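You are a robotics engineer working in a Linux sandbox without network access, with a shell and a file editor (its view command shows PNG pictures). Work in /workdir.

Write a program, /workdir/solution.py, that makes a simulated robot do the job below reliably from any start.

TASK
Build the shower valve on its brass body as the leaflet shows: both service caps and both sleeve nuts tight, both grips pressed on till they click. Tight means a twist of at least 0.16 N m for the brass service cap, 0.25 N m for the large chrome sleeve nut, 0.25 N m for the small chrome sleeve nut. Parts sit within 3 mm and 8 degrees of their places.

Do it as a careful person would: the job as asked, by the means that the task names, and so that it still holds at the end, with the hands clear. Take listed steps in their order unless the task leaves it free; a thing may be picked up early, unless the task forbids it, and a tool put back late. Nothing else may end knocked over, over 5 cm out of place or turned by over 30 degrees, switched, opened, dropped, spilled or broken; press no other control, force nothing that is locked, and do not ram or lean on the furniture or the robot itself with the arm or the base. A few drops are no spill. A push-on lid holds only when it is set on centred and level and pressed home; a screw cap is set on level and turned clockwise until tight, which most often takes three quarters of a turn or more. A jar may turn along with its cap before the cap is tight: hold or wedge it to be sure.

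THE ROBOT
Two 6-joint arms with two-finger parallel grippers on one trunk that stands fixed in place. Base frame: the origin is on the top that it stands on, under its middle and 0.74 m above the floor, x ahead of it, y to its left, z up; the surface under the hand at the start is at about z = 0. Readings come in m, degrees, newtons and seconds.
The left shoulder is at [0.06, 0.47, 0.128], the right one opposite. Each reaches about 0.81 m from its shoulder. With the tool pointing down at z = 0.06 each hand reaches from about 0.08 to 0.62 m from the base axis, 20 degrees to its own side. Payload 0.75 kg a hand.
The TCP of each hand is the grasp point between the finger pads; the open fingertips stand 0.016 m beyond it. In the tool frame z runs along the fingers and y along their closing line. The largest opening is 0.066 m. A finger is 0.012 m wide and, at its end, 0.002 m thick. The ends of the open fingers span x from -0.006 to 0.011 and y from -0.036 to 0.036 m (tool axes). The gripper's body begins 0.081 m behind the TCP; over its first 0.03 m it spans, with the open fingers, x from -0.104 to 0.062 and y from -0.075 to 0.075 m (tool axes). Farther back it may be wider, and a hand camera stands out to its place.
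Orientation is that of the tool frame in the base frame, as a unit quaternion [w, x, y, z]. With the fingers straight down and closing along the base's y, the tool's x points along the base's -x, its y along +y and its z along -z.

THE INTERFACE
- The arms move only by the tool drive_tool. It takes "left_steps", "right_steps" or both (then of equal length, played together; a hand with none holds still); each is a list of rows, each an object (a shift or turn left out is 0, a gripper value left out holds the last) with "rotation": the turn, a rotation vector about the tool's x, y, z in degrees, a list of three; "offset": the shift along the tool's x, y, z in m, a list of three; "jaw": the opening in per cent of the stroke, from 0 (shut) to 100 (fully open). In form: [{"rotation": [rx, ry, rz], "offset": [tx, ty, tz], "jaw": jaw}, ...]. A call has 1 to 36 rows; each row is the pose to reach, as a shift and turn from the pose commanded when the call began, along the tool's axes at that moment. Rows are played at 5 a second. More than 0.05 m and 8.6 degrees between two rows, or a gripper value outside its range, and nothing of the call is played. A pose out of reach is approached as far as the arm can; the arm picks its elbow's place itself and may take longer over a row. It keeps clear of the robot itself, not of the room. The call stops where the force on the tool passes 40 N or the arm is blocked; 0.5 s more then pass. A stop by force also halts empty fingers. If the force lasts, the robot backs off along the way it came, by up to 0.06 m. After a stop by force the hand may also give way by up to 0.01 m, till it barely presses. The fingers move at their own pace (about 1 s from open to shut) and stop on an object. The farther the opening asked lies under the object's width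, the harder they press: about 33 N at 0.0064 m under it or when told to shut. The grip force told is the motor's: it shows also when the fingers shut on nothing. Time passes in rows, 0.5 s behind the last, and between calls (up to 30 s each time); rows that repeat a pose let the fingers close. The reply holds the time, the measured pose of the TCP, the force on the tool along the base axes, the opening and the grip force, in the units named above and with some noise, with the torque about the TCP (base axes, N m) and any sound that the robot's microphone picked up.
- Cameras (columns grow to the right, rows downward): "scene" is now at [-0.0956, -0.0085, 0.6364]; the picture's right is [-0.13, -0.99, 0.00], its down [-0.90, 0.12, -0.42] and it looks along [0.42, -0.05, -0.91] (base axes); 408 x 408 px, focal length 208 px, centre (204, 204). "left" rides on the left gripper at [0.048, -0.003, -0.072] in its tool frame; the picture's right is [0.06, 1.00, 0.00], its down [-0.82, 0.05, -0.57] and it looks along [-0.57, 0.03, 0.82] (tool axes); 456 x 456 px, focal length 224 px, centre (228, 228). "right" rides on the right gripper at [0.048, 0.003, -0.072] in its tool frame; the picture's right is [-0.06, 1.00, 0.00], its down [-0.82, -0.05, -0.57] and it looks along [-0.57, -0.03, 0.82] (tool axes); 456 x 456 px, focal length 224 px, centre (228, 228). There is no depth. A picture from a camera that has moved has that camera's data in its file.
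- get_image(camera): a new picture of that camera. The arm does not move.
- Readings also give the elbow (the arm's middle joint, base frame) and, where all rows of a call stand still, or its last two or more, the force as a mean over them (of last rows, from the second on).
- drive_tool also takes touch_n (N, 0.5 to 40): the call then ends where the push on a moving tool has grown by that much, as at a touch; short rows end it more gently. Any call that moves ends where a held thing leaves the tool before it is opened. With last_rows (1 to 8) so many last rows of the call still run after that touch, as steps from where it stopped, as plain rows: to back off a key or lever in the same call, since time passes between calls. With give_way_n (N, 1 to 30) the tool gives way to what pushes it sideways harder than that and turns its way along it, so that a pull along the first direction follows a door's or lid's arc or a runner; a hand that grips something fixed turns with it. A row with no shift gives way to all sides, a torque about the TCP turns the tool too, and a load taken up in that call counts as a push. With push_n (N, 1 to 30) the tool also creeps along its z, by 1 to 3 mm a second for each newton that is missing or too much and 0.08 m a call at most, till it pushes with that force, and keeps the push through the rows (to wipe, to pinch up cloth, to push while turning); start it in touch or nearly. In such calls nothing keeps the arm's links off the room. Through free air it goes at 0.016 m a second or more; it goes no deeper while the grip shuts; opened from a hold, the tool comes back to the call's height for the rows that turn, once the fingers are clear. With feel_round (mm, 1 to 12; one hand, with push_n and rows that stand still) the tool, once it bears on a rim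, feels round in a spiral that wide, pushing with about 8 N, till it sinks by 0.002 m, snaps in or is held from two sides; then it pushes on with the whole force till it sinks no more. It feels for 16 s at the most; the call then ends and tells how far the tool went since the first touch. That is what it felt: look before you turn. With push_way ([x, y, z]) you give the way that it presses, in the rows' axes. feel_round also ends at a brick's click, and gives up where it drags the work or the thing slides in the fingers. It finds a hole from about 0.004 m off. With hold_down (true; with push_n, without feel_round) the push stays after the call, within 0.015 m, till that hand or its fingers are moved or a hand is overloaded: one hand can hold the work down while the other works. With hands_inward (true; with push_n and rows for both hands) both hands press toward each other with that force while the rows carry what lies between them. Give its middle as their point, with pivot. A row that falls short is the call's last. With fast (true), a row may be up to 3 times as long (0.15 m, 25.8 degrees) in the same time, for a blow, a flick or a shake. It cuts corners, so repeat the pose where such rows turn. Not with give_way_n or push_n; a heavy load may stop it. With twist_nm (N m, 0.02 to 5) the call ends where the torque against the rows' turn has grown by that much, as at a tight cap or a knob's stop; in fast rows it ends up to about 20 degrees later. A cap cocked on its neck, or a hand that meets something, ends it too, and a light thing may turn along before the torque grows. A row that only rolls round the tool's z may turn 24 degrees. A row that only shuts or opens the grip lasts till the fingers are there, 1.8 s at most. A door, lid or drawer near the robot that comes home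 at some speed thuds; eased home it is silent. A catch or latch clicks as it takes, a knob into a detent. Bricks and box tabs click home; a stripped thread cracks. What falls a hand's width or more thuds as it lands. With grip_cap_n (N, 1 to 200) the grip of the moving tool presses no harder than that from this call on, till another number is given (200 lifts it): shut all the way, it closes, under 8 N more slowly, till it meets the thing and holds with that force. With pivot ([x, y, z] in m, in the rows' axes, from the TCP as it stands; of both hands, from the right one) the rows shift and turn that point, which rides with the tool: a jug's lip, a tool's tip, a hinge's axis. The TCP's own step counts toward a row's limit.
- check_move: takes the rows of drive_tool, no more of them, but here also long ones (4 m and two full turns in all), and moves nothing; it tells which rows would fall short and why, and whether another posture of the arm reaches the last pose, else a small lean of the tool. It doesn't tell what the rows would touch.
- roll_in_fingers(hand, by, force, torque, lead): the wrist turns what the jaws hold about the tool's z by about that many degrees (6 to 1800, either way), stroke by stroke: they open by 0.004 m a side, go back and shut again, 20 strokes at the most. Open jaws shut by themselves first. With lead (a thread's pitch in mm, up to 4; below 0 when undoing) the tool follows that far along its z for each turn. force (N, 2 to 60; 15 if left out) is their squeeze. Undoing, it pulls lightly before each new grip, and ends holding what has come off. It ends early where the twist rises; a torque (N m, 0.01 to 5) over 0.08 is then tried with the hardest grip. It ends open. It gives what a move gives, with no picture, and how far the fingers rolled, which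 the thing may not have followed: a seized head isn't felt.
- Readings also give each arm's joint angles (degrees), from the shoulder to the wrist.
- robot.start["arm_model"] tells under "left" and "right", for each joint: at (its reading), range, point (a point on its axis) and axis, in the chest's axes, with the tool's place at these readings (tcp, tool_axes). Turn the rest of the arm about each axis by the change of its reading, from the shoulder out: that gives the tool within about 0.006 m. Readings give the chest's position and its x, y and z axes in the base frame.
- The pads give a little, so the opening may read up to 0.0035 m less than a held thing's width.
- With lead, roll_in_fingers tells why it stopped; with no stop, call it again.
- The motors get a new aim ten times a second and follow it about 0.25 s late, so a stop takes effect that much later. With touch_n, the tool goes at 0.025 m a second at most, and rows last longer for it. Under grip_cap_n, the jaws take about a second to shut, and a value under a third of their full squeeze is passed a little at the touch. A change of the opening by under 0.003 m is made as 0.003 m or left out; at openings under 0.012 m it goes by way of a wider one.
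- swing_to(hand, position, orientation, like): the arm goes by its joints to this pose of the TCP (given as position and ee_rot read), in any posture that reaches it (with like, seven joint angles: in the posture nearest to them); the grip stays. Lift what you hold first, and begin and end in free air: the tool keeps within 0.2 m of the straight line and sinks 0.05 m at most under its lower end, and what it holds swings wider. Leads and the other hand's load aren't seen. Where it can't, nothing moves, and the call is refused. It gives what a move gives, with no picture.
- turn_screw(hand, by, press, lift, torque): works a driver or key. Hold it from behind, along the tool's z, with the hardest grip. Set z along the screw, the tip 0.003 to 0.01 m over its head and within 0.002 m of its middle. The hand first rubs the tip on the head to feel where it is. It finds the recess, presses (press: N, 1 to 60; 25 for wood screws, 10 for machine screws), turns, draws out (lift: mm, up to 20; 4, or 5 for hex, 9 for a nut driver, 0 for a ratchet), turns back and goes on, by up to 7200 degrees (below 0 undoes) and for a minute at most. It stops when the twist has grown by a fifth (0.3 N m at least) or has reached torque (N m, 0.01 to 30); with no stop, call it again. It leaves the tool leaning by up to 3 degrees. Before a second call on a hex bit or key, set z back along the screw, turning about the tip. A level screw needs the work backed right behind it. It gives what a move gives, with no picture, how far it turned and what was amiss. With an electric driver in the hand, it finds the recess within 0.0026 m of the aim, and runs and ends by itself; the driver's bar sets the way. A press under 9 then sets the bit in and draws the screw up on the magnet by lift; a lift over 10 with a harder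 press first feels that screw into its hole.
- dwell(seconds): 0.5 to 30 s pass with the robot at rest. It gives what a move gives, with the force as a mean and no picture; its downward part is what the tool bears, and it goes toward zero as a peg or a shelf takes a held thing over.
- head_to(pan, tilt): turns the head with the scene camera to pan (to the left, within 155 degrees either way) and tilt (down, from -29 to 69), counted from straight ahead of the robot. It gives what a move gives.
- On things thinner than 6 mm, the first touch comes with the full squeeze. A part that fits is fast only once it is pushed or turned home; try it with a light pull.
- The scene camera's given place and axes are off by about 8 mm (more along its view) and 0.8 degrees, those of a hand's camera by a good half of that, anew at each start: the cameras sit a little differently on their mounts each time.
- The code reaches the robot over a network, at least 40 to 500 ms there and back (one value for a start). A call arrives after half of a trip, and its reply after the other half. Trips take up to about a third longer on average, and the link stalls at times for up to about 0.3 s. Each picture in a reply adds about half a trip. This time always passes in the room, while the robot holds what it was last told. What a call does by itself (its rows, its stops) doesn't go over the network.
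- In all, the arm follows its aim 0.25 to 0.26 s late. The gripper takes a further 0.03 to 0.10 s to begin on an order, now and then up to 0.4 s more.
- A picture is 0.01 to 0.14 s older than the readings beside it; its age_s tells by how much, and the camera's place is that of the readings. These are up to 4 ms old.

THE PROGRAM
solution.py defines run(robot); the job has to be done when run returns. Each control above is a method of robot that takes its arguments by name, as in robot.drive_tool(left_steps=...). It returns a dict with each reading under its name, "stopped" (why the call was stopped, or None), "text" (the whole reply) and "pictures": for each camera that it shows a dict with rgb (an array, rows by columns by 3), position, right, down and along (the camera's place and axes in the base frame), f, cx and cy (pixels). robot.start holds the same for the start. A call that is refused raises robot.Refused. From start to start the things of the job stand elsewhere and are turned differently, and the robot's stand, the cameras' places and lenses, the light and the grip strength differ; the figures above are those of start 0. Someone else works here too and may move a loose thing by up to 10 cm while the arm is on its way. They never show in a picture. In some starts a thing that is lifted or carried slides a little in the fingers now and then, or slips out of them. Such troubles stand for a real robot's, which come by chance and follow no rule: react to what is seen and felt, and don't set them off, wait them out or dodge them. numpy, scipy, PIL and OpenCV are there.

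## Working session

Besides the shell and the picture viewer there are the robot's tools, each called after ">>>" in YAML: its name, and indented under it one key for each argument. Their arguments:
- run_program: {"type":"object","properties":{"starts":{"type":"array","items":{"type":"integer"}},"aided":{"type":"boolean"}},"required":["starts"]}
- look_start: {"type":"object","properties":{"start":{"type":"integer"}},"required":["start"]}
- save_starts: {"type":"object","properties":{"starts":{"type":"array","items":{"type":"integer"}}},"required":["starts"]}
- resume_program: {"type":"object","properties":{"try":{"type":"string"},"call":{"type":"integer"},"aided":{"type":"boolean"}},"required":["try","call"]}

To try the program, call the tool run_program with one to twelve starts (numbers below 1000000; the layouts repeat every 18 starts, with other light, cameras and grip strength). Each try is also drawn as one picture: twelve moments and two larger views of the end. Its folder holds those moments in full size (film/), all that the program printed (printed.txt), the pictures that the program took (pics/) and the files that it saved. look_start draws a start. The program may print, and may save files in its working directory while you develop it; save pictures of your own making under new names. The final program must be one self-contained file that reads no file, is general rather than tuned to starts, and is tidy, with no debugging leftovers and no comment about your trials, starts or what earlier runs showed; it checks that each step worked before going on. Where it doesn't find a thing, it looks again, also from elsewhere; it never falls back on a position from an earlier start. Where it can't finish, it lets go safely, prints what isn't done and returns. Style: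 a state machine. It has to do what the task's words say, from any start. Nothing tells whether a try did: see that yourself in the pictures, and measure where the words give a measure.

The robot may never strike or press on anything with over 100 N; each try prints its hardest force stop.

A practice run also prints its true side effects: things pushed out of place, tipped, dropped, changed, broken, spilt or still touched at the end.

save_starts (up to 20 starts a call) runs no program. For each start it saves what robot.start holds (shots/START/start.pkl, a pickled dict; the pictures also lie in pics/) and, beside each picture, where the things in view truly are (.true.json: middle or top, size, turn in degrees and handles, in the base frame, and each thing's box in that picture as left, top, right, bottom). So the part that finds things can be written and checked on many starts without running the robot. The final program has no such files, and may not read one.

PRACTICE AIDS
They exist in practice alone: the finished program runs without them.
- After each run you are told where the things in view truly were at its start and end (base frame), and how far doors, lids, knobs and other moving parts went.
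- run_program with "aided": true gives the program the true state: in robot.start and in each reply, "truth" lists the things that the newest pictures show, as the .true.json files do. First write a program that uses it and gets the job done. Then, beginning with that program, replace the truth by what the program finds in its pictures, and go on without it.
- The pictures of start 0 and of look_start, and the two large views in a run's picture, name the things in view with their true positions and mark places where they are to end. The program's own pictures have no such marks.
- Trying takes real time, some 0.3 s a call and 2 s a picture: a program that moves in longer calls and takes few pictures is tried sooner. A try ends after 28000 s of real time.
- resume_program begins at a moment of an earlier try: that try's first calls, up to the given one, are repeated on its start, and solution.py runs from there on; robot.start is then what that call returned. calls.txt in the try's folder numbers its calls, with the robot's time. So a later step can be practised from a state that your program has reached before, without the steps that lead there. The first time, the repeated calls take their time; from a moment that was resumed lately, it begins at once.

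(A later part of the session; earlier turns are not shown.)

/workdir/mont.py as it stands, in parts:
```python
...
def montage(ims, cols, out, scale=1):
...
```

```bash
cd /workdir; head -32 runs/006_start0/printed.txt
```

```text
body [256.   2.   0.] leaflet (array([512.,  -3.,   0.]), np.float64(0.0))
left 0 230 [-5.27  2.1  -3.82] [-0.49 -1.2  -0.08] [-63.78  15.26  69.5   -0.03  85.24   0.38]
left 1 281 [-2.64 -2.13  1.22] [-0.61 -0.5   0.07] [-70.01  36.7   41.17   7.61 103.86 -74.73]
left 2 213 [ 1.51 -0.89  0.15] [ 0.14  0.13 -0.1 ] [ -63.51   27.54   64.36   -1.08   85.65 -109.25]
left 3 191 [-1.02 -2.21 -1.59] [ 0.33 -0.09  0.09] [-55.27  42.69  33.55 -13.19 108.53 -14.34]
left 4 187 [-1.4  -0.42  0.26] [ 0.01 -0.09 -0.06] [-63.61  38.69  43.42  -1.11 100.4   60.88]
left 5 185 [-1.63 -0.37  0.06] [ 0.09 -0.14 -0.03] [-70.46  20.5   77.     8.67  74.12 102.01]
left 6 205 [-0.96 -0.47  0.39] [-0.08 -0.13  0.  ] [-62.72 -33.01 133.85  -2.04  38.06   2.57]
[-0.49  0.13  0.17  1.38 -1.41 -0.88  2.95 -1.66  1.44  0.17  0.23 -0.51 -0.01 -0.01  0.11 -0.03] [257.91   0.38   0.08]
right 0 291 [32.94  1.84  5.42] [-0.49  5.59  0.17] [63.92 15.56 69.77 -0.26 84.7  -0.08]
right 1 269 [ 1.59 -3.92  0.52] [ 0.69 -0.07 -0.27] [ 73.4   35.12  45.73 -13.13  97.41  75.31]
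right 2 203 [ 0.04 -1.36 -0.73] [-0.08 -0.11 -0.03] [ 67.04  27.89  65.82  -4.73  80.12 110.75]
right 3 221 [-1.49  0.85 -1.33] [-0.28 -0.1   0.04] [ 58.73  41.21  38.07   7.3  101.59  16.  ]
right 4 186 [-1.7  -0.71 -0.02] [ 0.2   0.11 -0.07] [ 66.71  38.29  45.66  -4.36  94.86 -58.72]
right 5 172 [-0.31 -1.11  0.68] [0.38 0.24 0.12] [ 73.57  20.87  77.82 -14.42  69.06 -99.45]
right 6 248 [1.45 0.68 2.34] [-0.01  0.63  0.54] [ 66.45 -31.96 133.81  -4.04  34.21  -0.12]
[-2.23 -0.79  0.77  4.28  3.09 -0.88 -0.6  -5.53  0.18 -0.62  0.32  0.13  0.01 -0.17  0.63 -0.74] [251.55  -0.39  -0.91]
t 46.90993523597717
green ch [-0.15 -2.09  5.21] [ 0.15  0.52  0.39  0.12 -0.36  0.17]
green ch [0.45 0.74 0.1 ] [-0.03  0.74  0.09  0.25 -0.01  0.15]
green ch [-0.35 -0.25 -0.42] [ 0.01  0.63  0.16  0.31 -0.1  -0.29]
Traceback (most recent call last):
  File "solution.py", line 713, in run
    arm.go(raised(arm.tool,0.03),raised(tool,0.03),tool); keep(arm,arm.look(),'side',truth=t)
                                 ~~~~~~^^^^^^^^^^^
  File "solution.py", line 64, in raised
    return pose(matrix[:3, 3] + height * UP, matrix[:3, :3])
                ~~~~~~^^^^^^^
```

```bash
cd /workdir && ls && wc -l src/*.py && cat src/a_geometry.py
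```

```text
ba.pkl
ba.py
cal.py
cal2.py
fing.py
fr.py
kin.py
lib0.py
mont.py
pics
ports.py
runs
shots
solution.py
src
start0
v
  131 src/a_geometry.py
  299 src/b_board.py
  233 src/c_arm.py
   54 src/dev_photo.py
  717 total
import cv2
import numpy as np
from scipy.optimize import least_squares
from scipy.spatial.transform import Rotation

MM = 0.001
DEG = np.pi / 180
UP = np.array([0.0, 0.0, 1.0])


class Trouble(Exception):
    """A step did not work out."""


# --------------------------------------------------------------------------
# Geometry. Poses are 4 x 4 matrices; lengths are metres, angles radians.
# --------------------------------------------------------------------------

def rot_z(angle):
    c, s = np.cos(angle), np.sin(angle)
    return np.array([[c, -s, 0], [s, c, 0], [0, 0, 1]])


def rot_y(angle):
    c, s = np.cos(angle), np.sin(angle)
    return np.array([[c, 0, s], [0, 1, 0], [-s, 0, c]])


def turn(vector):
    return cv2.Rodrigues(np.asarray(vector, float))[0]


def turn_vector(rotation):
    return Rotation.from_matrix(rotation).as_rotvec()


def pose(position=(0, 0, 0), rotation=None):
    matrix = np.eye(4)
    matrix[:3, 3] = position
    if rotation is not None:
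        matrix[:3, :3] = rotation
    return matrix


def inverse(matrix):
    return pose(-matrix[:3, :3].T @ matrix[:3, 3], matrix[:3, :3].T)


def apply(matrix, points):
    return np.asarray(points) @ matrix[:3, :3].T + matrix[:3, 3]


def nudged(matrix, change):
    """The pose shifted by change[:3] and turned about its origin by change[3:]."""
    return pose(matrix[:3, 3] + change[:3], turn(change[3:]) @ matrix[:3, :3])


def difference(target, origin):
    """The change that takes origin to target; the reverse of nudged."""
    return np.r_[target[:3, 3] - origin[:3, 3], turn_vector(target[:3, :3] @ origin[:3, :3].T)]


def raised(matrix, height):
    return pose(matrix[:3, 3] + height * UP, matrix[:3, :3])


def norm(vector):
    return float(np.linalg.norm(vector))


def unit(vectors):
    return vectors / (np.linalg.norm(vectors, axis=-1, keepdims=True) + 1e-12)


def turn_between(start, end):
    """The smallest rotation that takes one direction to another."""
    axis = np.cross(start, end)
    return turn(unit(axis) * np.arctan2(norm(axis), np.dot(start, end)))


def grid(xs, ys, z=0.0):
    return np.stack(np.meshgrid(xs, ys, [z], indexing="ij"), -1)[:, :, 0]


def slopes(function, size, step=1e-6):
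    """The value of a function at zero and its Jacobian there."""
    value = function(np.zeros(size))
    return value, np.stack([(function(step * e) - value) / step for e in np.eye(size)], -1)


# --------------------------------------------------------------------------
# Kinematics of one arm, with its six moving joints.
# --------------------------------------------------------------------------

UPPER_ARM = np.array([0.05955, 0.0, 0.3])
FOREARM = 0.3
WRIST_TO_TCP = 0.1997
ELBOW_OFFSET = np.arctan2(UPPER_ARM[0], UPPER_ARM[2])
JOINT_LOW = np.array([-170, -95, 22, -80, 8, -170]) * DEG
JOINT_HIGH = np.array([170, 68, 165, 80, 121, 170]) * DEG


def forward(joints, shoulder):
    upper = rot_z(joints[0]) @ rot_y(joints[1])
    fore = upper @ rot_y(joints[2])
    tool = fore @ rot_z(joints[3]) @ rot_y(joints[4]) @ rot_z(joints[5])
    return pose(shoulder + upper @ UPPER_ARM + FOREARM * fore[:, 2] + WRIST_TO_TCP * tool[:, 2], tool)


def solve_joints(tool, shoulder):
    """Elbow-up joint angles; the elbow is straight if the pose is out of reach."""
    wrist = tool[:3, 3] - WRIST_TO_TCP * tool[:3, 2] - shoulder
    heading = np.arctan2(wrist[1], wrist[0])
    upper = norm(UPPER_ARM)
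    bend = np.arccos(np.clip((wrist @ wrist - upper ** 2 - FOREARM ** 2) / (2 * upper * FOREARM), -1, 1))
    lift = (np.arctan2(norm(wrist[:2]), wrist[2]) - ELBOW_OFFSET
            - np.arctan2(FOREARM * np.sin(bend), upper + FOREARM * np.cos(bend)))
    elbow = bend + ELBOW_OFFSET
    hand = (rot_z(heading) @ rot_y(lift + elbow)).T @ tool[:3, :3]
    return np.array([heading, lift, elbow, np.arctan2(hand[1, 2], hand[0, 2]),
                     np.arccos(np.clip(hand[2, 2], -1, 1)), np.arctan2(hand[2, 1], -hand[2, 0])])


def gravity_load(joints):
    """Rough torques of the arm's own weight on the shoulder, elbow and wrist joints."""
    fore = joints[1] + joints[2]
    tool_out = np.sin(fore) * np.cos(joints[4]) + np.cos(fore) * np.cos(joints[3]) * np.sin(joints[4])
    roll = -0.62 * np.sin(fore) * np.sin(joints[3]) * np.sin(joints[4])
    elbow = 3.35 * np.sin(fore) + 0.62 * tool_out
    return np.array([elbow + 6.05 * np.sin(joints[1] + ELBOW_OFFSET), elbow, roll, 0.62 * tool_out])
```

```bash
cd /workdir && cat src/b_board.py
```

```text
# --------------------------------------------------------------------------
# Pictures and the valve body in them. The body's frame lies on the table
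# under the thermostat port, x toward the flow port and y toward HOT.
# --------------------------------------------------------------------------

BOARD_X = (-45 * MM, 140 * MM)
BOARD_Y = 115 * MM
BOARD_TOP = 12 * MM
BOARD_BEVEL = 1.1 * MM
LABEL_X = (-38.7 * MM, -23 * MM)
LABEL_Y = (50.2 * MM, 89.7 * MM)
MAT_TINT = np.array([0.735, 0.855, 1.0])
BOARD_EDGE, HOT_EDGE, COLD_EDGE, BORE_EDGE = range(4)
EDGE_CHANNELS = np.array([[1, 0, -1], [1, -1, 0], [-1, 0, 1], [-0.5, -0.5, 0]])


class Port:
    """A threaded socket on the body: its place, the edge of its bore and its outer radius."""

    def __init__(self, x, y, edge_height, bore, outer):
        self.place = np.array([x, y, 0.0]) * MM
        self.edge_height = edge_height * MM
        self.bore = bore * MM
        self.outer = outer * MM


PORTS = {
    "hot": Port(0, 70, 60.4, 8.15, 11.6),
    "cold": Port(0, -70, 60.4, 8.15, 11.6),
    "thermostat": Port(0, 0, 70.1, 15.9, 20.8),
    "flow": Port(84.8, 0, 66.6, 12.55, 16.6),
}


class Picture:
    """A picture, white-balanced on the blue mat, and the pose of its camera."""

    def __init__(self, data, tint=None):
        raw = np.asarray(data["rgb"], np.float32)
        colours = raw[::3, ::3].reshape(-1, 3)
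        red, blue = colours[:, 0], colours[:, 2]
        mat = colours[(blue > 45) & (blue < 200) & (red < 0.94 * blue) & (red > 0.5 * blue)]
        if len(mat) > 1500 or tint is None:
            tint = np.median(mat / mat[:, 2:], 0) if len(mat) else MAT_TINT
        self.tint = tint
        self.rgb = raw * (MAT_TINT / tint * tint[1] / MAT_TINT[1]).astype(np.float32)
        self.size = np.array(raw.shape[1::-1])
        self.focal = data["f"]
        self.centre = np.array([data["cx"], data["cy"]]) - 0.5
        axes = np.stack([data["right"], data["down"], data["along"]], 1)
        self.camera = pose(data["position"], Rotation.from_matrix(axes).as_matrix())

    def project(self, points, camera=None):
        camera = self.camera if camera is None else camera
        local = (points - camera[:3, 3]) @ camera[:3, :3]
        return self.centre + self.focal * local[..., :2] / np.maximum(local[..., 2:], 1e-4)

    def rays(self, pixels):
        flat = (np.asarray(pixels, float) - self.centre) / self.focal
        return flat @ self.camera[:3, :2].T + self.camera[:3, 2]

    def at_height(self, pixels, height):
        """Where the rays through these pixels meet a level plane."""
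        rays, eye = self.rays(pixels), self.camera[:3, 3]
        return eye + rays * (height - eye[2]) / np.minimum(rays[..., 2:], -1e-3)

    def shows(self, pixels, margin=3):
        return ((pixels > margin) & (pixels < self.size - 1 - margin)).all(-1)


def sample(image, pixels):
    """Interpolated values at a two-dimensional array of pixel positions."""
    pixels = np.clip(pixels, -9, 9999).astype(np.float32)
    return cv2.remap(image, pixels[..., 0], pixels[..., 1], cv2.INTER_LINEAR)


def is_wood(colour):
    red, green, blue = np.moveaxis(colour + 3, -1, 0)
    return (red > 1.25 * blue) & (red < 3.3 * blue) & (red < 1.7 * green) & (red > 35)


def is_warm(colour):
    red, green, blue = np.moveaxis(colour + 3, -1, 0)
    return (red > 1.25 * blue) & (red < 1.9 * green) & (red > 40)


def is_mat(colour):
    red, green, blue = np.moveaxis(colour + 3, -1, 0)
    return (blue > 1.08 * red) & (blue > 25) & (blue > green)


class EdgeSearch:
    """Colour profiles across expected edges, in half-pixel steps from inside to outside."""

    def __init__(self, image, pixels, normals, reach):
        self.pixels, self.normals = pixels, normals
        steps = np.arange(-reach - 3, reach + 3.01, 0.5)
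        along = normals[:, None, ::-1] * [1, -1]
        across = pixels[:, None] + steps[None, :, None] * normals[:, None]
        self.profile = sum(sample(image, across + k * along) for k in (-1, 0, 1)) / 3
        self.steps = steps[6:-6]
        self.inside, self.outside = self.profile[:, 2:-10], self.profile[:, 10:-2]
        p = self.profile
        self.drop = (p[:, 4:-8] + p[:, 5:-7] - p[:, 7:-5] - p[:, 8:-4]) / 2

    def best(self, strength, allowed):
        """The strongest allowed edge of each profile: its pixel position and strength."""
        peak = np.zeros(strength.shape, bool)
        peak[:, 1:-1] = (strength[:, 1:-1] >= strength[:, :-2]) & (strength[:, 1:-1] > strength[:, 2:])
        score = np.where(allowed & peak, strength, 0)
        row, i = np.arange(len(score)), np.clip(score.argmax(1), 1, score.shape[1] - 2)
        before, top, after = strength[row, i - 1], strength[row, i], strength[row, i + 1]
        shift = np.clip((before - after) / np.minimum(before - 2 * top + after, -1e-6), -1, 1)
        return self.pixels + (self.steps[i] + 0.25 * shift)[:, None] * self.normals, score[row, i]


def image_normals(picture, camera, points, tangents, outward):
    """Pixel positions of points on edges, and the edges' outward normals in the picture."""
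    pixels = picture.project(points, camera)
    along = unit(picture.project(points + 1e-4 * tangents, camera) - pixels)
    normals = along[:, ::-1] * [1, -1]
    side = ((picture.project(points + 1e-4 * outward, camera) - pixels) * normals).sum(1)
    return pixels, normals * np.where(side < 0, -1, 1)[:, None]


def robust_fit(misses, prior_offset, prior_sigma, scale, noise):
    """Gauss-Newton on pixel misses with a prior. Gives the change and the misses' information."""
    size = len(prior_sigma)
    value, jacobian = slopes(misses, size)
    stiffness = np.diag(1 / np.asarray(prior_sigma) ** 2)
    change = np.zeros(size)
    for width in (4 * scale, 2 * scale, scale, scale, scale):
        weight = 1 / (1 + ((value + jacobian @ change) / width) ** 2) / noise ** 2
        information = jacobian.T @ (jacobian * weight[:, None])
        change = -np.linalg.solve(information + stiffness, jacobian.T @ (value * weight) + stiffness @ prior_offset)
    return change, information


def rectangle_edges(xs, ys, height, kind, counts, inset):
    rows = []
    for axis, count in enumerate(counts):
        ends = (ys, xs)[axis]
        for sign, level in zip((-1, 1), (xs, ys)[axis]):
            side = np.zeros((count, 7))
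            side[:, axis], side[:, 2], side[:, 3 + axis], side[:, 6] = level, height, sign, kind
            side[:, 1 - axis] = np.linspace(ends[0] + inset, ends[1] - inset, count)
            rows.append(side)
    return np.vstack(rows)


def body_edges(eye, open_ports):
    """Points on the body's edges as seen from eye: position, outward direction and kind."""
    board = rectangle_edges(BOARD_X, (-BOARD_Y, BOARD_Y), BOARD_TOP - BOARD_BEVEL, BOARD_EDGE, (50, 44), 7 * MM)
    board[((eye - board[:, :3]) * board[:, 3:6]).sum(1) > 0, 2] = BOARD_BEVEL
    edges = [board,
             rectangle_edges(LABEL_X, LABEL_Y, BOARD_TOP, HOT_EDGE, (12, 6), 3 * MM),
             rectangle_edges(LABEL_X, (-LABEL_Y[1], -LABEL_Y[0]), BOARD_TOP, COLD_EDGE, (12, 6), 3 * MM)]
    angles = np.arange(20) * np.pi / 10
    ring = np.c_[np.cos(angles), np.sin(angles), 0 * angles]
    for port in (PORTS[name] for name in open_ports):
        edges.append(np.c_[port.place + port.edge_height * UP + port.bore * ring, ring, np.full(20, BORE_EDGE)])
    return np.vstack(edges)


def track_body(picture, camera, sigma, reaches, open_ports=()):
    """Refines a camera's pose in the body's frame. Gives it, its information and the count of edges."""
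    start, information, count = camera, np.zeros((6, 6)), 0
    for reach in reaches:
        edges = body_edges(camera[:3, 3], open_ports if reach <= 3 else ())
        points, outward, kind = edges[:, :3], edges[:, 3:6], edges[:, 6:].astype(int)
        pixels, normals = image_normals(picture, camera, points, np.cross(UP, outward), outward)
        search = EdgeSearch(picture.rgb, pixels, normals, reach)
        inside, outside = search.inside + 3, search.outside
        allowed = np.select(
            [kind == BOARD_EDGE, kind == HOT_EDGE, kind == COLD_EDGE],
            [is_wood(inside) & is_mat(outside),
             (inside[..., 0] > 1.8 * inside[..., 1]) & is_wood(outside),
             (inside[..., 2] > 1.2 * inside[..., 0]) & is_wood(outside)],
            is_warm(outside) & (inside[..., 0] > 1.3 * inside[..., 2]) & (inside[..., 1] < 0.7 * outside[..., 1]))
        found, strength = search.best((search.drop * EDGE_CHANNELS[kind]).sum(2), allowed)
        good = (strength > 8) & picture.shows(found)
        if good.sum() < 12:
            return start, np.zeros((6, 6)), 0

        def misses(change):
            return ((picture.project(points[good], nudged(camera, change)) - found[good]) * normals[good]).sum(1)

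        change, information = robust_fit(misses, difference(camera, start), sigma, max(0.3, reach / 8), 0.5)
        count = int((np.abs(misses(change)) < 0.5).sum())
        camera = nudged(camera, change)
    return camera, information, count


def best_footprint(picture, evidence, height, inside, xs, ys, yaws):
    """The table pose of a shape, given by inside(points, growth), that the evidence fits best."""
    cell, half = 2 * MM, 130
    table = grid(np.arange(xs[0] - half * cell, xs[1] + half * cell, cell),
                 np.arange(ys[0] - half * cell, ys[1] + half * cell, cell), height)
    top_view = sample(evidence.astype(np.float32), picture.project(table))
    local = grid(np.arange(-half, half + 1) * cell, np.arange(-half, half + 1) * cell)
    results = []
    for yaw in yaws:
        turned = local @ rot_z(yaw)
        template = (2.0 * inside(turned, 0) - inside(turned, 15 * MM)).astype(np.float32)
        score = cv2.matchTemplate(top_view, template, cv2.TM_CCORR) / np.abs(template).sum()
        i, j = np.unravel_index(score.argmax(), score.shape)
        results.append((score[i, j], pose(table[i + half, j + half] * [1, 1, 0], rot_z(yaw))))
    return max(results, key=lambda result: result[0])


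def locate_board(picture, near=None):
    """The body's rough pose from the wood and brass in a picture, or None."""
    def inside(points, growth):
        x, y = points[..., 0], points[..., 1]
        return (x > BOARD_X[0] - growth) & (x < BOARD_X[1] + growth) & (np.abs(y) < BOARD_Y + growth)

    xs, ys, yaws = (0.1, 0.45), (-0.3, 0.3), np.arange(-30, 31, 3) * DEG
    if near is not None:
        xs, ys = near[:2, 3:] + [-0.07, 0.07]
        yaws = np.arctan2(near[1, 0], near[0, 0]) + np.arange(-10, 11, 2) * DEG
    evidence = 1.0 * is_warm(picture.rgb) - is_mat(picture.rgb)
    score, body = best_footprint(picture, evidence, BOARD_TOP, inside, xs, ys, yaws)
    return body if score > 0.4 else None


LEAFLET_HALF_WIDTH = 0.21
LEAFLET_DEPTH = 0.195
LEAFLET_HEIGHT = 0.265
LEAFLET_SLOPE = 1.58


def locate_leaflet(picture, body):
    """The pose of the middle of the leaflet's lower edge, or None."""
    brightness = picture.rgb.min(2)
    paper = ~is_mat(picture.rgb) & (brightness > 1.25 * np.median(brightness[is_mat(picture.rgb)]))
    evidence = (1.0 * paper - is_mat(picture.rgb)).astype(np.float32)
    along, up = np.linspace(-1, 1, 29) * LEAFLET_HALF_WIDTH, np.linspace(0.008, 0.07, 8)
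    rim = [[0.005, y, 0.008] for y in along] + [[z / LEAFLET_SLOPE, s * 0.204, z] for z in up for s in (-1, 1)]
    beside = [[-0.008, y, 0] for y in along] + [[z / LEAFLET_SLOPE, s * 0.224, z] for z in up for s in (-1, 1)]
    places = body[:3, 3] + grid(np.arange(0.16, 0.4, 0.003), np.arange(-0.25, 0.25, 0.005)).reshape(-1, 1, 3)
    results = []
    for yaw in np.arange(-12, 13, 1.5) * DEG:
        inner, outer = (sample(evidence, picture.project(places + np.array(points) @ rot_z(yaw).T)).mean(1)
                        for points in (rim, beside))
        best = (inner - outer).argmax()
        results.append(((inner - outer)[best], pose(places[best, 0], rot_z(yaw))))
    score, leaflet = max(results, key=lambda result: result[0])
    return leaflet if score > 0.9 else None


# --------------------------------------------------------------------------
# The fingers in a hand camera's picture.
# --------------------------------------------------------------------------

FULL_OPENING = 66 * MM
FINGERTIP = 16 * MM
FINGER_OUTLINE = np.array([[13.87, 13.26, -9], [9.4, 0.2, 16.36], [-0.72, 0.02, 16.0], [-9.91, 2.56, -9]]) * MM


def finger_edges(opening):
    """Points on the outline of both fingertips in the tool's frame, with tangents and outward directions."""
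    points, tangents, outward = [], [], []
    for side in (-1, 1):
        corners = (FINGER_OUTLINE + [0, opening / 2, 0]) * [1, side, 1]
        for i, first, last, count, out in ((0, 0, 0.9, 14, 1), (1, 0.2, 0.8, 6, 0), (2, 0.1, 1, 14, 0)):
            step = corners[i + 1] - corners[i]
            points.append(corners[i] + step * np.linspace(first, last, count)[:, None])
            tangents.append(np.tile(unit(step), (count, 1)))
            outward.append(np.tile([1.0, 0, 0] if out else [0, -side, 0.0], (count, 1)))
    return np.vstack(points), np.vstack(tangents), np.vstack(outward)


def measure_fingers(pictures, mount):
    """The camera's pose in the tool's frame from the open fingers, with its information, or None."""
    picture = pictures[0]
    bright = np.percentile([p.rgb.max(2) for p in pictures], 75, axis=0).astype(np.float32)
    points, tangents, outward = finger_edges(FULL_OPENING)
    normals = image_normals(picture, mount, points, tangents, outward)[1]
    clipped = cv2.GaussianBlur(np.minimum(bright, 80), (0, 0), 1.5)
    span = np.arange(-16, 16.1, 1.0) * MM
    shifts = np.vstack([grid(span, span, z).reshape(-1, 3) for z in span[::4]])
    pixels = picture.project(points - shifts[:, None], mount)
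    contrast = (sample(clipped, pixels + 2.5 * normals) - sample(clipped, pixels - 2.5 * normals)).mean(1)
    camera = nudged(mount, np.r_[shifts[contrast.argmax()], 0, 0, 0])
    for reach in (5, 3, 2):
        search = EdgeSearch(bright, *image_normals(picture, camera, points, tangents, outward), reach)
        found, strength = search.best(-search.drop, search.inside < 55)
        good = strength > 12
        if good.sum() < 35:
            return None

        def misses(change):
            return ((picture.project(points, nudged(camera, change)) - found) * search.normals).sum(1)[good]

        change, information = robust_fit(misses, difference(camera, mount), [0.01] * 3 + [DEG] * 3, 0.4, 0.6)
        camera = nudged(camera, change)
    return camera, information
```

```bash
cd /workdir && cat src/c_arm.py && cat src/dev_photo.py
```

```text
# --------------------------------------------------------------------------
# An arm. Its readings differ from its true pose by joint offsets and sag,
# which are learned from pictures of the board. All poses here are true ones.
# --------------------------------------------------------------------------

ERROR_SIGMA = np.r_[np.array([1.5, 1.5, 1.5, 3, 3, 2]) * DEG, [6 * MM] * 3, [0.5 * DEG] * 3,
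                    np.array([0.1, 0.3, 1.0, 1.0]) * DEG]
SIGHT_SIGMA = np.array([0.5 * MM] * 3 + [0.1 * DEG] * 3)
BACKLASH = np.array([0.4, 1.9, 1.3, 0.9, 1.0, 1.0]) * DEG
ROW_SHIFT = 35 * MM
ROW_TURN = 7.5 * DEG
MAX_ROWS = 36


class Arm:
    def __init__(self, robot, side):
        self.robot, self.side = robot, side
        start = robot.start
        model = start["arm_model"][side]
        self.sign = 1 if side == "left" else -1
        self.shoulder = np.array(start["chest position"]) + model["point"][1]
        self.errors = np.zeros(len(ERROR_SIGMA))
        self.jaw = 100.0
        self.lag = np.zeros(6)
        self.take(start)
        self.command = forward(self.joints, self.shoulder)
        picture = Picture(start["pictures"][side])
        self.tint = picture.tint
        self.nominal_mount = inverse(self.command) @ picture.camera

    # ---- readings and the error model

    def take(self, reply):
        self.reply = reply
        w, x, y, z = reply[self.side + "_ee_rot"]
        read = pose(reply[self.side + "_position"], Rotation.from_quat([x, y, z, w]).as_matrix())
        self.joints = solve_joints(read, self.shoulder)
        self.opening = reply[self.side + "_opening"]

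    def offsets(self, joints, errors):
        return errors[:6] + np.r_[0, errors[12:] * gravity_load(joints), 0]

    def tool_at(self, joints, errors=None):
        errors = self.errors if errors is None else errors
        return forward(joints + self.offsets(joints, errors), self.shoulder)

    def mount(self, errors=None):
        return nudged(self.nominal_mount, (self.errors if errors is None else errors)[6:12])

    def joints_for(self, tool):
        joints = solve_joints(tool, self.shoulder)
        return joints - self.offsets(joints - self.errors[:6], self.errors)

    @property
    def tool(self):
        return self.tool_at(self.joints)

    def reaches(self, tool):
        joints = self.joints_for(tool)
        straight = solve_joints(tool, self.shoulder)[2] < JOINT_LOW[2]
        return not straight and bool(((joints > JOINT_LOW) & (joints < JOINT_HIGH)).all())

    def look(self):
        picture = Picture(self.robot.get_image(camera=self.side)["pictures"][self.side], self.tint)
        self.tint = picture.tint
        picture.joints, picture.opening, picture.tool = self.joints, self.opening, self.tool
        picture.camera = picture.tool @ self.mount()
        return picture

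    # ---- poses in the arm's own terms

    def heading(self, point):
        return np.arctan2(point[1] - self.shoulder[1], point[0] - self.shoulder[0])

    def facing(self, point, roll=0.0, lean=0.0, sway=0.0):
        """Fingers down at a point: rolled at the wrist, their tips leaning outward and swaying to the left."""
        return pose(point, rot_z(self.heading(point)) @ turn([sway, -lean, 0]) @ rot_y(np.pi) @ rot_z(roll))

    def terms(self, tool):
        """Heading, radius, height, roll, lean and sway of a pose."""
        point = tool[:3, 3]
        local = rot_z(self.heading(point)).T @ tool[:3, :3]
        tilt = turn_between(-UP, local[:, 2])
        rolled = rot_y(np.pi).T @ tilt.T @ local
        sway, lean, _ = turn_vector(tilt) * [1, -1, 0]
        return np.array([self.heading(point), norm((point - self.shoulder)[:2]), point[2],
                         np.arctan2(rolled[1, 0], rolled[0, 0]), lean, sway])

    def from_terms(self, terms):
        heading, radius, height = terms[:3]
        point = np.r_[self.shoulder[:2] + radius * np.array([np.cos(heading), np.sin(heading)]), height]
        return self.facing(point, *terms[3:])

    def within_reach(self, tool):
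        """The pose, leaning outward as far as the arm needs to get there."""
        terms = self.terms(tool)
        for extra in np.arange(0, 50, 1.0) * DEG:
            leaning = self.from_terms(terms + [0, 0, 0, 0, extra, 0])
            if self.reaches(leaning):
                return leaning
        raise Trouble(f"the {self.side} hand cannot reach {tool[:3, 3].round(3)}")

    def arc(self, start, end, shift=ROW_SHIFT):
        """Poses from start to end, swinging round the shoulder."""
        first, last = self.terms(start), self.terms(end)
        step = last - first
        length = norm([step[0] * max(first[1], last[1]), step[1], step[2]])
        angle = norm([step[0] - step[3], step[4], step[5]]) + 0.3 * norm(step[4:])
        count = int(np.ceil(max(length / shift, angle / ROW_TURN, 1e-6)))
        poses = [self.from_terms(first + step * k / count) for k in range(1, count)]
        return [self.within_reach(tool) for tool in poses] + [end]

    # ---- motion

    def play(self, commands, jaw=None, **options):
        """Plays commanded poses, in the frame of the readings. Gives why it stopped, or None."""
        if jaw is not None:
            self.jaw = float(np.clip(100 * jaw / FULL_OPENING, 0, 100))
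        poses, previous = [], self.command
        for command in commands:
            change = difference(command, previous)
            count = int(np.ceil(max(norm(change[:3]) / 0.048, norm(change[3:]) / (8.3 * DEG), 1e-6)))
            poses += [nudged(previous, change * k / count) for k in range(1, count + 1)]
            previous = command
        for first in range(0, len(poses), MAX_ROWS):
            chunk = poses[first:first + MAX_ROWS]
            steps = [inverse(self.command) @ command for command in chunk]
            rows = [{"offset": step[:3, 3].tolist(), "rotation": (turn_vector(step[:3, :3]) / DEG).tolist(),
                     "jaw": self.jaw} for step in steps]
            self.take(self.robot.drive_tool(**{self.side + "_steps": rows}, **options))
            self.command = chunk[-1]
            if self.reply["stopped"]:
                self.resync()
                return self.reply["stopped"]
        return None

    def resync(self):
        """Takes the reading for the commanded pose, after the robot has chosen that itself."""
        self.command = forward(self.joints + self.lag, self.shoulder)

    def command_for(self, tool, extra=0.0):
        return forward(self.joints_for(tool) + self.lag + extra, self.shoulder)

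    def follow(self, poses, **options):
        return self.play([self.command_for(tool) for tool in poses], **options)

    def go(self, *waypoints, jaw=None, shift=ROW_SHIFT):
        """A free move through waypoints, which has to arrive."""
        poses = [self.tool]
        for waypoint in waypoints:
            poses += self.arc(poses[-1], waypoint, shift)
        stopped = self.follow(poses[1:] + poses[-1:], jaw=jaw)
        if stopped:
            raise Trouble(f"the {self.side} hand was stopped: {stopped}")
        if norm(difference(self.tool, poses[-1])[:3]) > 25 * MM:
            self.lag[:] = 0
            self.resync()
            raise Trouble(f"the {self.side} hand did not arrive")

    def settle(self, target, tolerance=0.5 * MM, point=(0, 0, 0), tries=5, jaw=None):
        """Comes down onto a pose, always from the same side of each joint's friction, till it is there."""
        goal = self.joints_for(target)
        way = np.sign(goal - self.joints_for(raised(target, 10 * MM)))
        way[[0, 3, 5]] = 1
        for _ in range(tries):
            commands = [self.command_for(target, -share * way * BACKLASH) for share in (1, 1, 0.6, 0.3, 0.1, 0, 0)]
            stopped = self.play(commands, jaw=jaw)
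            if stopped:
                raise Trouble(f"the {self.side} hand was stopped: {stopped}")
            miss = apply(self.tool, point) - apply(target, point)
            tilt = norm(difference(self.tool, target)[3:])
            if norm(miss[:2]) < tolerance and abs(miss[2]) < 3 * tolerance and tilt < DEG:
                break
            self.lag += np.clip(goal - self.joints, -3 * DEG, 3 * DEG)
        return miss

    def set_jaw(self, opening, rows=1, **options):
        return self.play([self.command] * rows, jaw=opening, **options)


def whitening(information, slop):
    """The weight of a measured pose, given its information and what the model can't explain."""
    total = information - information @ np.linalg.solve(information + np.diag(1 / slop ** 2), information)
    values, vectors = np.linalg.eigh((total + total.T) / 2)
    return np.sqrt(np.maximum(values, 0))[:, None] * vectors.T


class Calibration:
    """The body's pose and both arms' errors, fitted to sightings of the board and of the fingers."""

    def __init__(self, arms, body):
        self.arms = arms
        self.rough = np.r_[body[:2, 3], np.arctan2(body[1, 0], body[0, 0])]
        self.place = self.rough.copy()
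        self.sightings = []
        self.fingers = []

    @property
    def body(self):
        return self.body_at(self.place)

    @staticmethod
    def body_at(place):
        return pose([place[0], place[1], 0], rot_z(place[2]))

    def add_sighting(self, arm, joints, camera, information):
        self.sightings.append((self.arms.index(arm), joints, camera, whitening(information, SIGHT_SIGMA)))

    def add_fingers(self, arm, mount, information):
        self.fingers.append((self.arms.index(arm), mount, whitening(information, SIGHT_SIGMA * 0.6)))

    def solve(self):
        sigma = np.r_[0.02, 0.02, 4 * DEG, ERROR_SIGMA, ERROR_SIGMA]

        def unpack(scaled):
            values = scaled * sigma
            return self.rough + values[:3], values[3:].reshape(2, -1)

        def misses(scaled):
            place, errors = unpack(scaled)
            to_body = inverse(self.body_at(place))
            mounts = [arm.mount(error) for arm, error in zip(self.arms, errors)]
            seen = [weight @ difference(to_body @ self.arms[i].tool_at(joints, errors[i]) @ mounts[i], camera)
                    for i, joints, camera, weight in self.sightings]
            seen += [weight @ difference(mounts[i], mount) for i, mount, weight in self.fingers]
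            return np.concatenate([scaled] + [miss / (1 + miss @ miss / 25) ** 0.25 for miss in seen])

        start = np.r_[self.place - self.rough, self.arms[0].errors, self.arms[1].errors] / sigma
        self.place, errors = unpack(least_squares(misses, start, ftol=1e-4, max_nfev=15).x)
        for arm, error in zip(self.arms, errors):
            arm.errors = error

import pickle, time
np.set_printoptions(precision=2,suppress=True,linewidth=200)
LOG=[]
def keep(arm,pic,tag,**kw):
    LOG.append(dict(side=arm.side,tag=tag,pic=dict(pic.__dict__,rgb=np.clip(pic.rgb,0,255).round().astype(np.uint8)),mount=arm.mount(),**kw))
def view_of(arm,target,distance,roll,lean=0,sway=0):
    ray=unit(np.array([-0.2,0,1.0])); eye=arm.nominal_mount[:3,3]
    for extra in np.arange(0,60,2)*DEG:
        tool=arm.facing(target,roll,lean+extra,sway)
        tool[:3,3]-=tool[:3,:3]@(eye+ray*distance)
        if arm.reaches(tool) and arm.reaches(raised(tool,0.02)): return tool
def calibrate(robot):
    arms=[Arm(robot,'left'),Arm(robot,'right')]
    park=lambda a:a.facing(np.array([0.30,0.45*a.sign,0.22]))
    for a in arms: a.go(park(a))
    scene=Picture(robot.get_image(camera='scene')['pictures']['scene'])
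    body=locate_board(scene); leaf=locate_leaflet(scene,body); print('body',body[:3,3]*1000,'leaflet',None if leaf is None else (leaf[:3,3]*1000,leaf[1,0]/DEG))
    cal=Calibration(arms,body)
    for arm in arms:
        pics=[]
        for k,(dist,roll,lean,sway) in enumerate([(0.30,0,10,0),(0.26,-70,0,8),(0.23,-110,5,0),(0.25,-20,-8,-12),(0.24,60,0,0),(0.23,110,12,8),(0.36,0,42,0)]):
            target=apply(cal.body,[0.03,0,0.012])
            arm.go(view_of(arm,target,dist,roll*DEG*arm.sign,lean*DEG,sway*DEG*arm.sign))
            pic=arm.look(); pics.append(pic)
            body=locate_board(pic,cal.body) if k==0 else cal.body
            c0=inverse(body)@pic.camera
            cam,info,n=track_body(pic,c0,[0.02]*3+[4*DEG]*3,(25,15,8,4,3,2),PORTS)
            d=difference(cam,c0); print(arm.side,k,n,d[:3]*1000,d[3:]/DEG,arm.joints/DEG)
            keep(arm,pic,'cal',cam=cam,info=info,n=n)
            if n>40: cal.add_sighting(arm,pic.joints,cam,info)
            if k==2: cal.add_fingers(arm,*measure_fingers(pics,arm.nominal_mount))
            cal.solve()
        print(arm.errors/np.r_[[DEG]*6,[MM]*3,[DEG]*7],cal.place/[MM,MM,DEG])
        arm.go(park(arm))
    return arms,cal,park
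def run(robot):
    t0=time.time()
    arms,cal,park=calibrate(robot); print('t',time.time()-t0)
    try:
        for arm in arms:
            for t in robot.start['truth']:
                c=np.array(t['centre'])
                if t['name'] in('leaflet','check valve holder') or c[1]*arm.sign<0.02: continue
                top=np.r_[c[:2],t['size'][2]]
                tool=arm.within_reach(arm.facing(top+[0,0,0.04],0))
                arm.go(raised(arm.tool,0.03),arm.within_reach(raised(tool,0.06)),tool)
                for i in range(3): print(t['name'][:8],arm.settle(tool,tries=1,tolerance=0)*1000,arm.lag/DEG)
                keep(arm,arm.look(),'part',truth=t)
                tool=view_of(arm,c,0.15,0,45*DEG)
                arm.go(raised(arm.tool,0.03),raised(tool,0.03),tool); keep(arm,arm.look(),'side',truth=t)
                arm.go(raised(arm.tool,0.06))
            arm.go(park(arm))
    finally:
        pickle.dump(dict(log=LOG,body=cal.body),open('log.pkl','wb'))
```

```bash
cd /workdir && ls start0/pics runs runs/004_start0/pics v | head -120; cat start0/pics/000_scene.json; ls shots/0 shots/0/pics; cat shots/0/pics/*scene.true.json | head -c 3000; cat mont.py
```

```text
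runs:
002_start1
003_start0
004_start0
005_start0
005_start1
005_start2
006_start0

runs/004_start0/pics:
000_left.json
000_left.png
000_right.json
000_right.png
000_scene.json
000_scene.png
003_left.json
003_left.png
006_left.json
006_left.png
008_left.json
008_left.png
010_left.json
010_left.png
013_left.json
013_left.png
015_left.json
015_left.png
020_right.json
020_right.png
023_right.json
023_right.png
025_right.json
025_right.png
027_right.json
027_right.png
030_right.json
030_right.png
032_right.json
032_right.png
037_right.json
037_right.png
039_right.json
039_right.png
042_right.json
042_right.png
044_right.json
044_right.png
047_right.json
047_right.png
049_right.json
049_right.png
051_right.json
051_right.png
054_right.json
054_right.png
056_right.json
056_right.png
060_left.json
060_left.png
062_left.json
062_left.png
065_left.json
065_left.png

start0/pics:
000_left.json
000_left.png
000_right.json
000_right.png
000_scene.json
000_scene.png

v:
a.png
b.png
sc0.png
sc9.png
{"position": [-0.0956, -0.0085, 0.6364], "right": [-0.1303, -0.9915, 0.0], "down": [-0.8996, 0.1183, -0.4204], "along": [0.4168, -0.0548, -0.9073], "f": 208.1, "cx": 204.0, "cy": 204.0, "age_s": 0.068}shots/0:
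pics
start.pkl

shots/0/pics:
000_left.json
000_left.png
000_left.true.json
000_right.json
000_right.png
000_right.true.json
000_scene.json
000_scene.png
000_scene.true.json
{"time_s": 0.0, "things": [{"name": "mesh strainer", "centre": [0.458, -0.046, 0.015], "size": [0.016, 0.016, 0.03], "yaw": 143.0, "tilt": 0, "foot_top_z": [0.0, 0.03], "box": [193, 135, 198, 144]}, {"name": "mesh strainer", "centre": [0.175, -0.043, 0.015], "size": [0.016, 0.016, 0.03], "yaw": -142.0, "tilt": 0, "foot_top_z": [0.0, 0.03], "box": [202, 204, 207, 212]}, {"name": "green check valve", "centre": [0.287, 0.17, 0.014], "size": [0.016, 0.016, 0.028], "yaw": 65.0, "tilt": 0, "foot_top_z": [0.0, 0.028], "box": [134, 181, 140, 188]}, {"name": "thermostat cartridge", "centre": [0.406, -0.228, 0.033], "size": [0.039, 0.039, 0.066], "yaw": -110.0, "tilt": 0, "foot_top_z": [0.0, 0.066], "box": [241, 135, 252, 151]}, {"name": "flow cartridge", "centre": [0.276, -0.472, 0.029], "size": [0.031, 0.031, 0.058], "yaw": 129.0, "tilt": 0, "foot_top_z": [0.0, 0.058], "box": [315, 160, 328, 173]}, {"name": "red stop ring", "centre": [0.337, 0.196, 0.005], "size": [0.04, 0.04, 0.009], "yaw": -92.0, "tilt": 0, "foot_top_z": [0.0, 0.009], "box": [125, 169, 137, 180]}, {"name": "brass service cap", "centre": [0.428, 0.146, 0.017], "size": [0.032, 0.032, 0.034], "yaw": -79.0, "tilt": 0, "foot_top_z": [0.0, 0.034], "box": [139, 145, 150, 157]}, {"name": "brass service cap", "centre": [0.442, 0.349, 0.017], "size": [0.032, 0.032, 0.034], "yaw": -107.0, "tilt": 0, "foot_top_z": [0.0, 0.034], "box": [82, 147, 95, 159]}, {"name": "large chrome sleeve nut", "centre": [0.208, -0.358, 0.011], "size": [0.052, 0.052, 0.022], "yaw": -17.0, "tilt": 0, "foot_top_z": [0.0, 0.022], "box": [286, 181, 304, 197]}, {"name": "temperature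 grip", "centre": [0.319, -0.369, 0.014], "size": [0.046, 0.046, 0.028], "yaw": 153.0, "tilt": 0, "foot_top_z": [0.0, 0.028], "box": [281, 154, 297, 169]}, {"name": "small chrome sleeve nut", "centre": [0.447, 0.03, 0.011], "size": [0.044, 0.044, 0.022], "yaw": 177.0, "tilt": 0, "foot_top_z": [0.0, 0.022], "box": [170, 138, 182, 151]}, {"name": "flow grip", "centre": [0.105, -0.172, 0.014], "size": [0.038, 0.038, 0.028], "yaw": -29.0, "tilt": 0, "foot_top_z": [0.0, 0.028], "box": [241, 216, 255, 231]}, {"name": "check valve holder", "centre": [0.22, 0.22, 0.007], "size": [0.1, 0.044, 0.014], "yaw": -90.0, "tilt": 0, "foot_top_z": [0.0, 0.014], "box": [106, 197, 139, 214]}, {"name": "leaflet", "centre": [0.599, 0.0, 0.133], "size": [0.42, 0.193, 0.265], "yaw": -90.0, "tilt": 0, "foot_top_z": [0.0, 0.265], "box": [108, 30, 238, 139]}]}import sys, pickle, numpy as np, cv2
def montage(ims, cols, out, scale=1):
    ims=[cv2.resize(i,None,fx=scale,fy=scale,interpolation=cv2.INTER_CUBIC) if scale!=1 else i for i in ims]
    h=max(i.shape[0] for i in ims); w=max(i.shape[1] for i in ims)
    rows=(len(ims)+cols-1)//cols
    M=np.zeros((rows*h,cols*w,3),np.uint8)
    for k,i in enumerate(ims):
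        M[(k//cols)*h:(k//cols)*h+i.shape[0],(k%cols)*w:(k%cols)*w+i.shape[1]]=i
    cv2.imwrite(out,M)
```

View /workdir/start0/pics/000_scene.png

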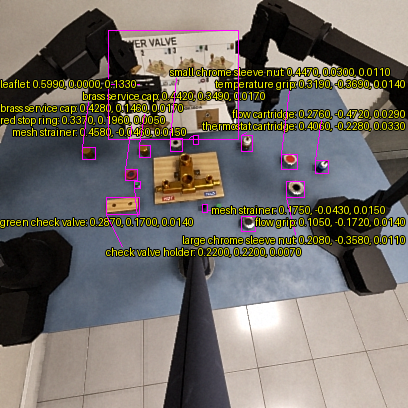

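```bash
cd /workdir && python3 -c "
import cv2,glob
from mont import montage
fs=sorted(glob.glob('runs/004_start0/pics/*.png'))[3:]
print(fs)
ims=[cv2.imread(f) for f in fs]
montage(ims[:12],4,'v/a.png',1)
montage(ims[12:],4,'v/b.png',1)
"
```

```text
['runs/004_start0/pics/003_left.png', 'runs/004_start0/pics/006_left.png', 'runs/004_start0/pics/008_left.png', 'runs/004_start0/pics/010_left.png', 'runs/004_start0/pics/013_left.png', 'runs/004_start0/pics/015_left.png', 'runs/004_start0/pics/020_right.png', 'runs/004_start0/pics/023_right.png', 'runs/004_start0/pics/025_right.png', 'runs/004_start0/pics/027_right.png', 'runs/004_start0/pics/030_right.png', 'runs/004_start0/pics/032_right.png', 'runs/004_start0/pics/037_right.png', 'runs/004_start0/pics/039_right.png', 'runs/004_start0/pics/042_right.png', 'runs/004_start0/pics/044_right.png', 'runs/004_start0/pics/047_right.png', 'runs/004_start0/pics/049_right.png', 'runs/004_start0/pics/051_right.png', 'runs/004_start0/pics/054_right.png', 'runs/004_start0/pics/056_right.png', 'runs/004_start0/pics/060_left.png', 'runs/004_start0/pics/062_left.png', 'runs/004_start0/pics/065_left.png']
```

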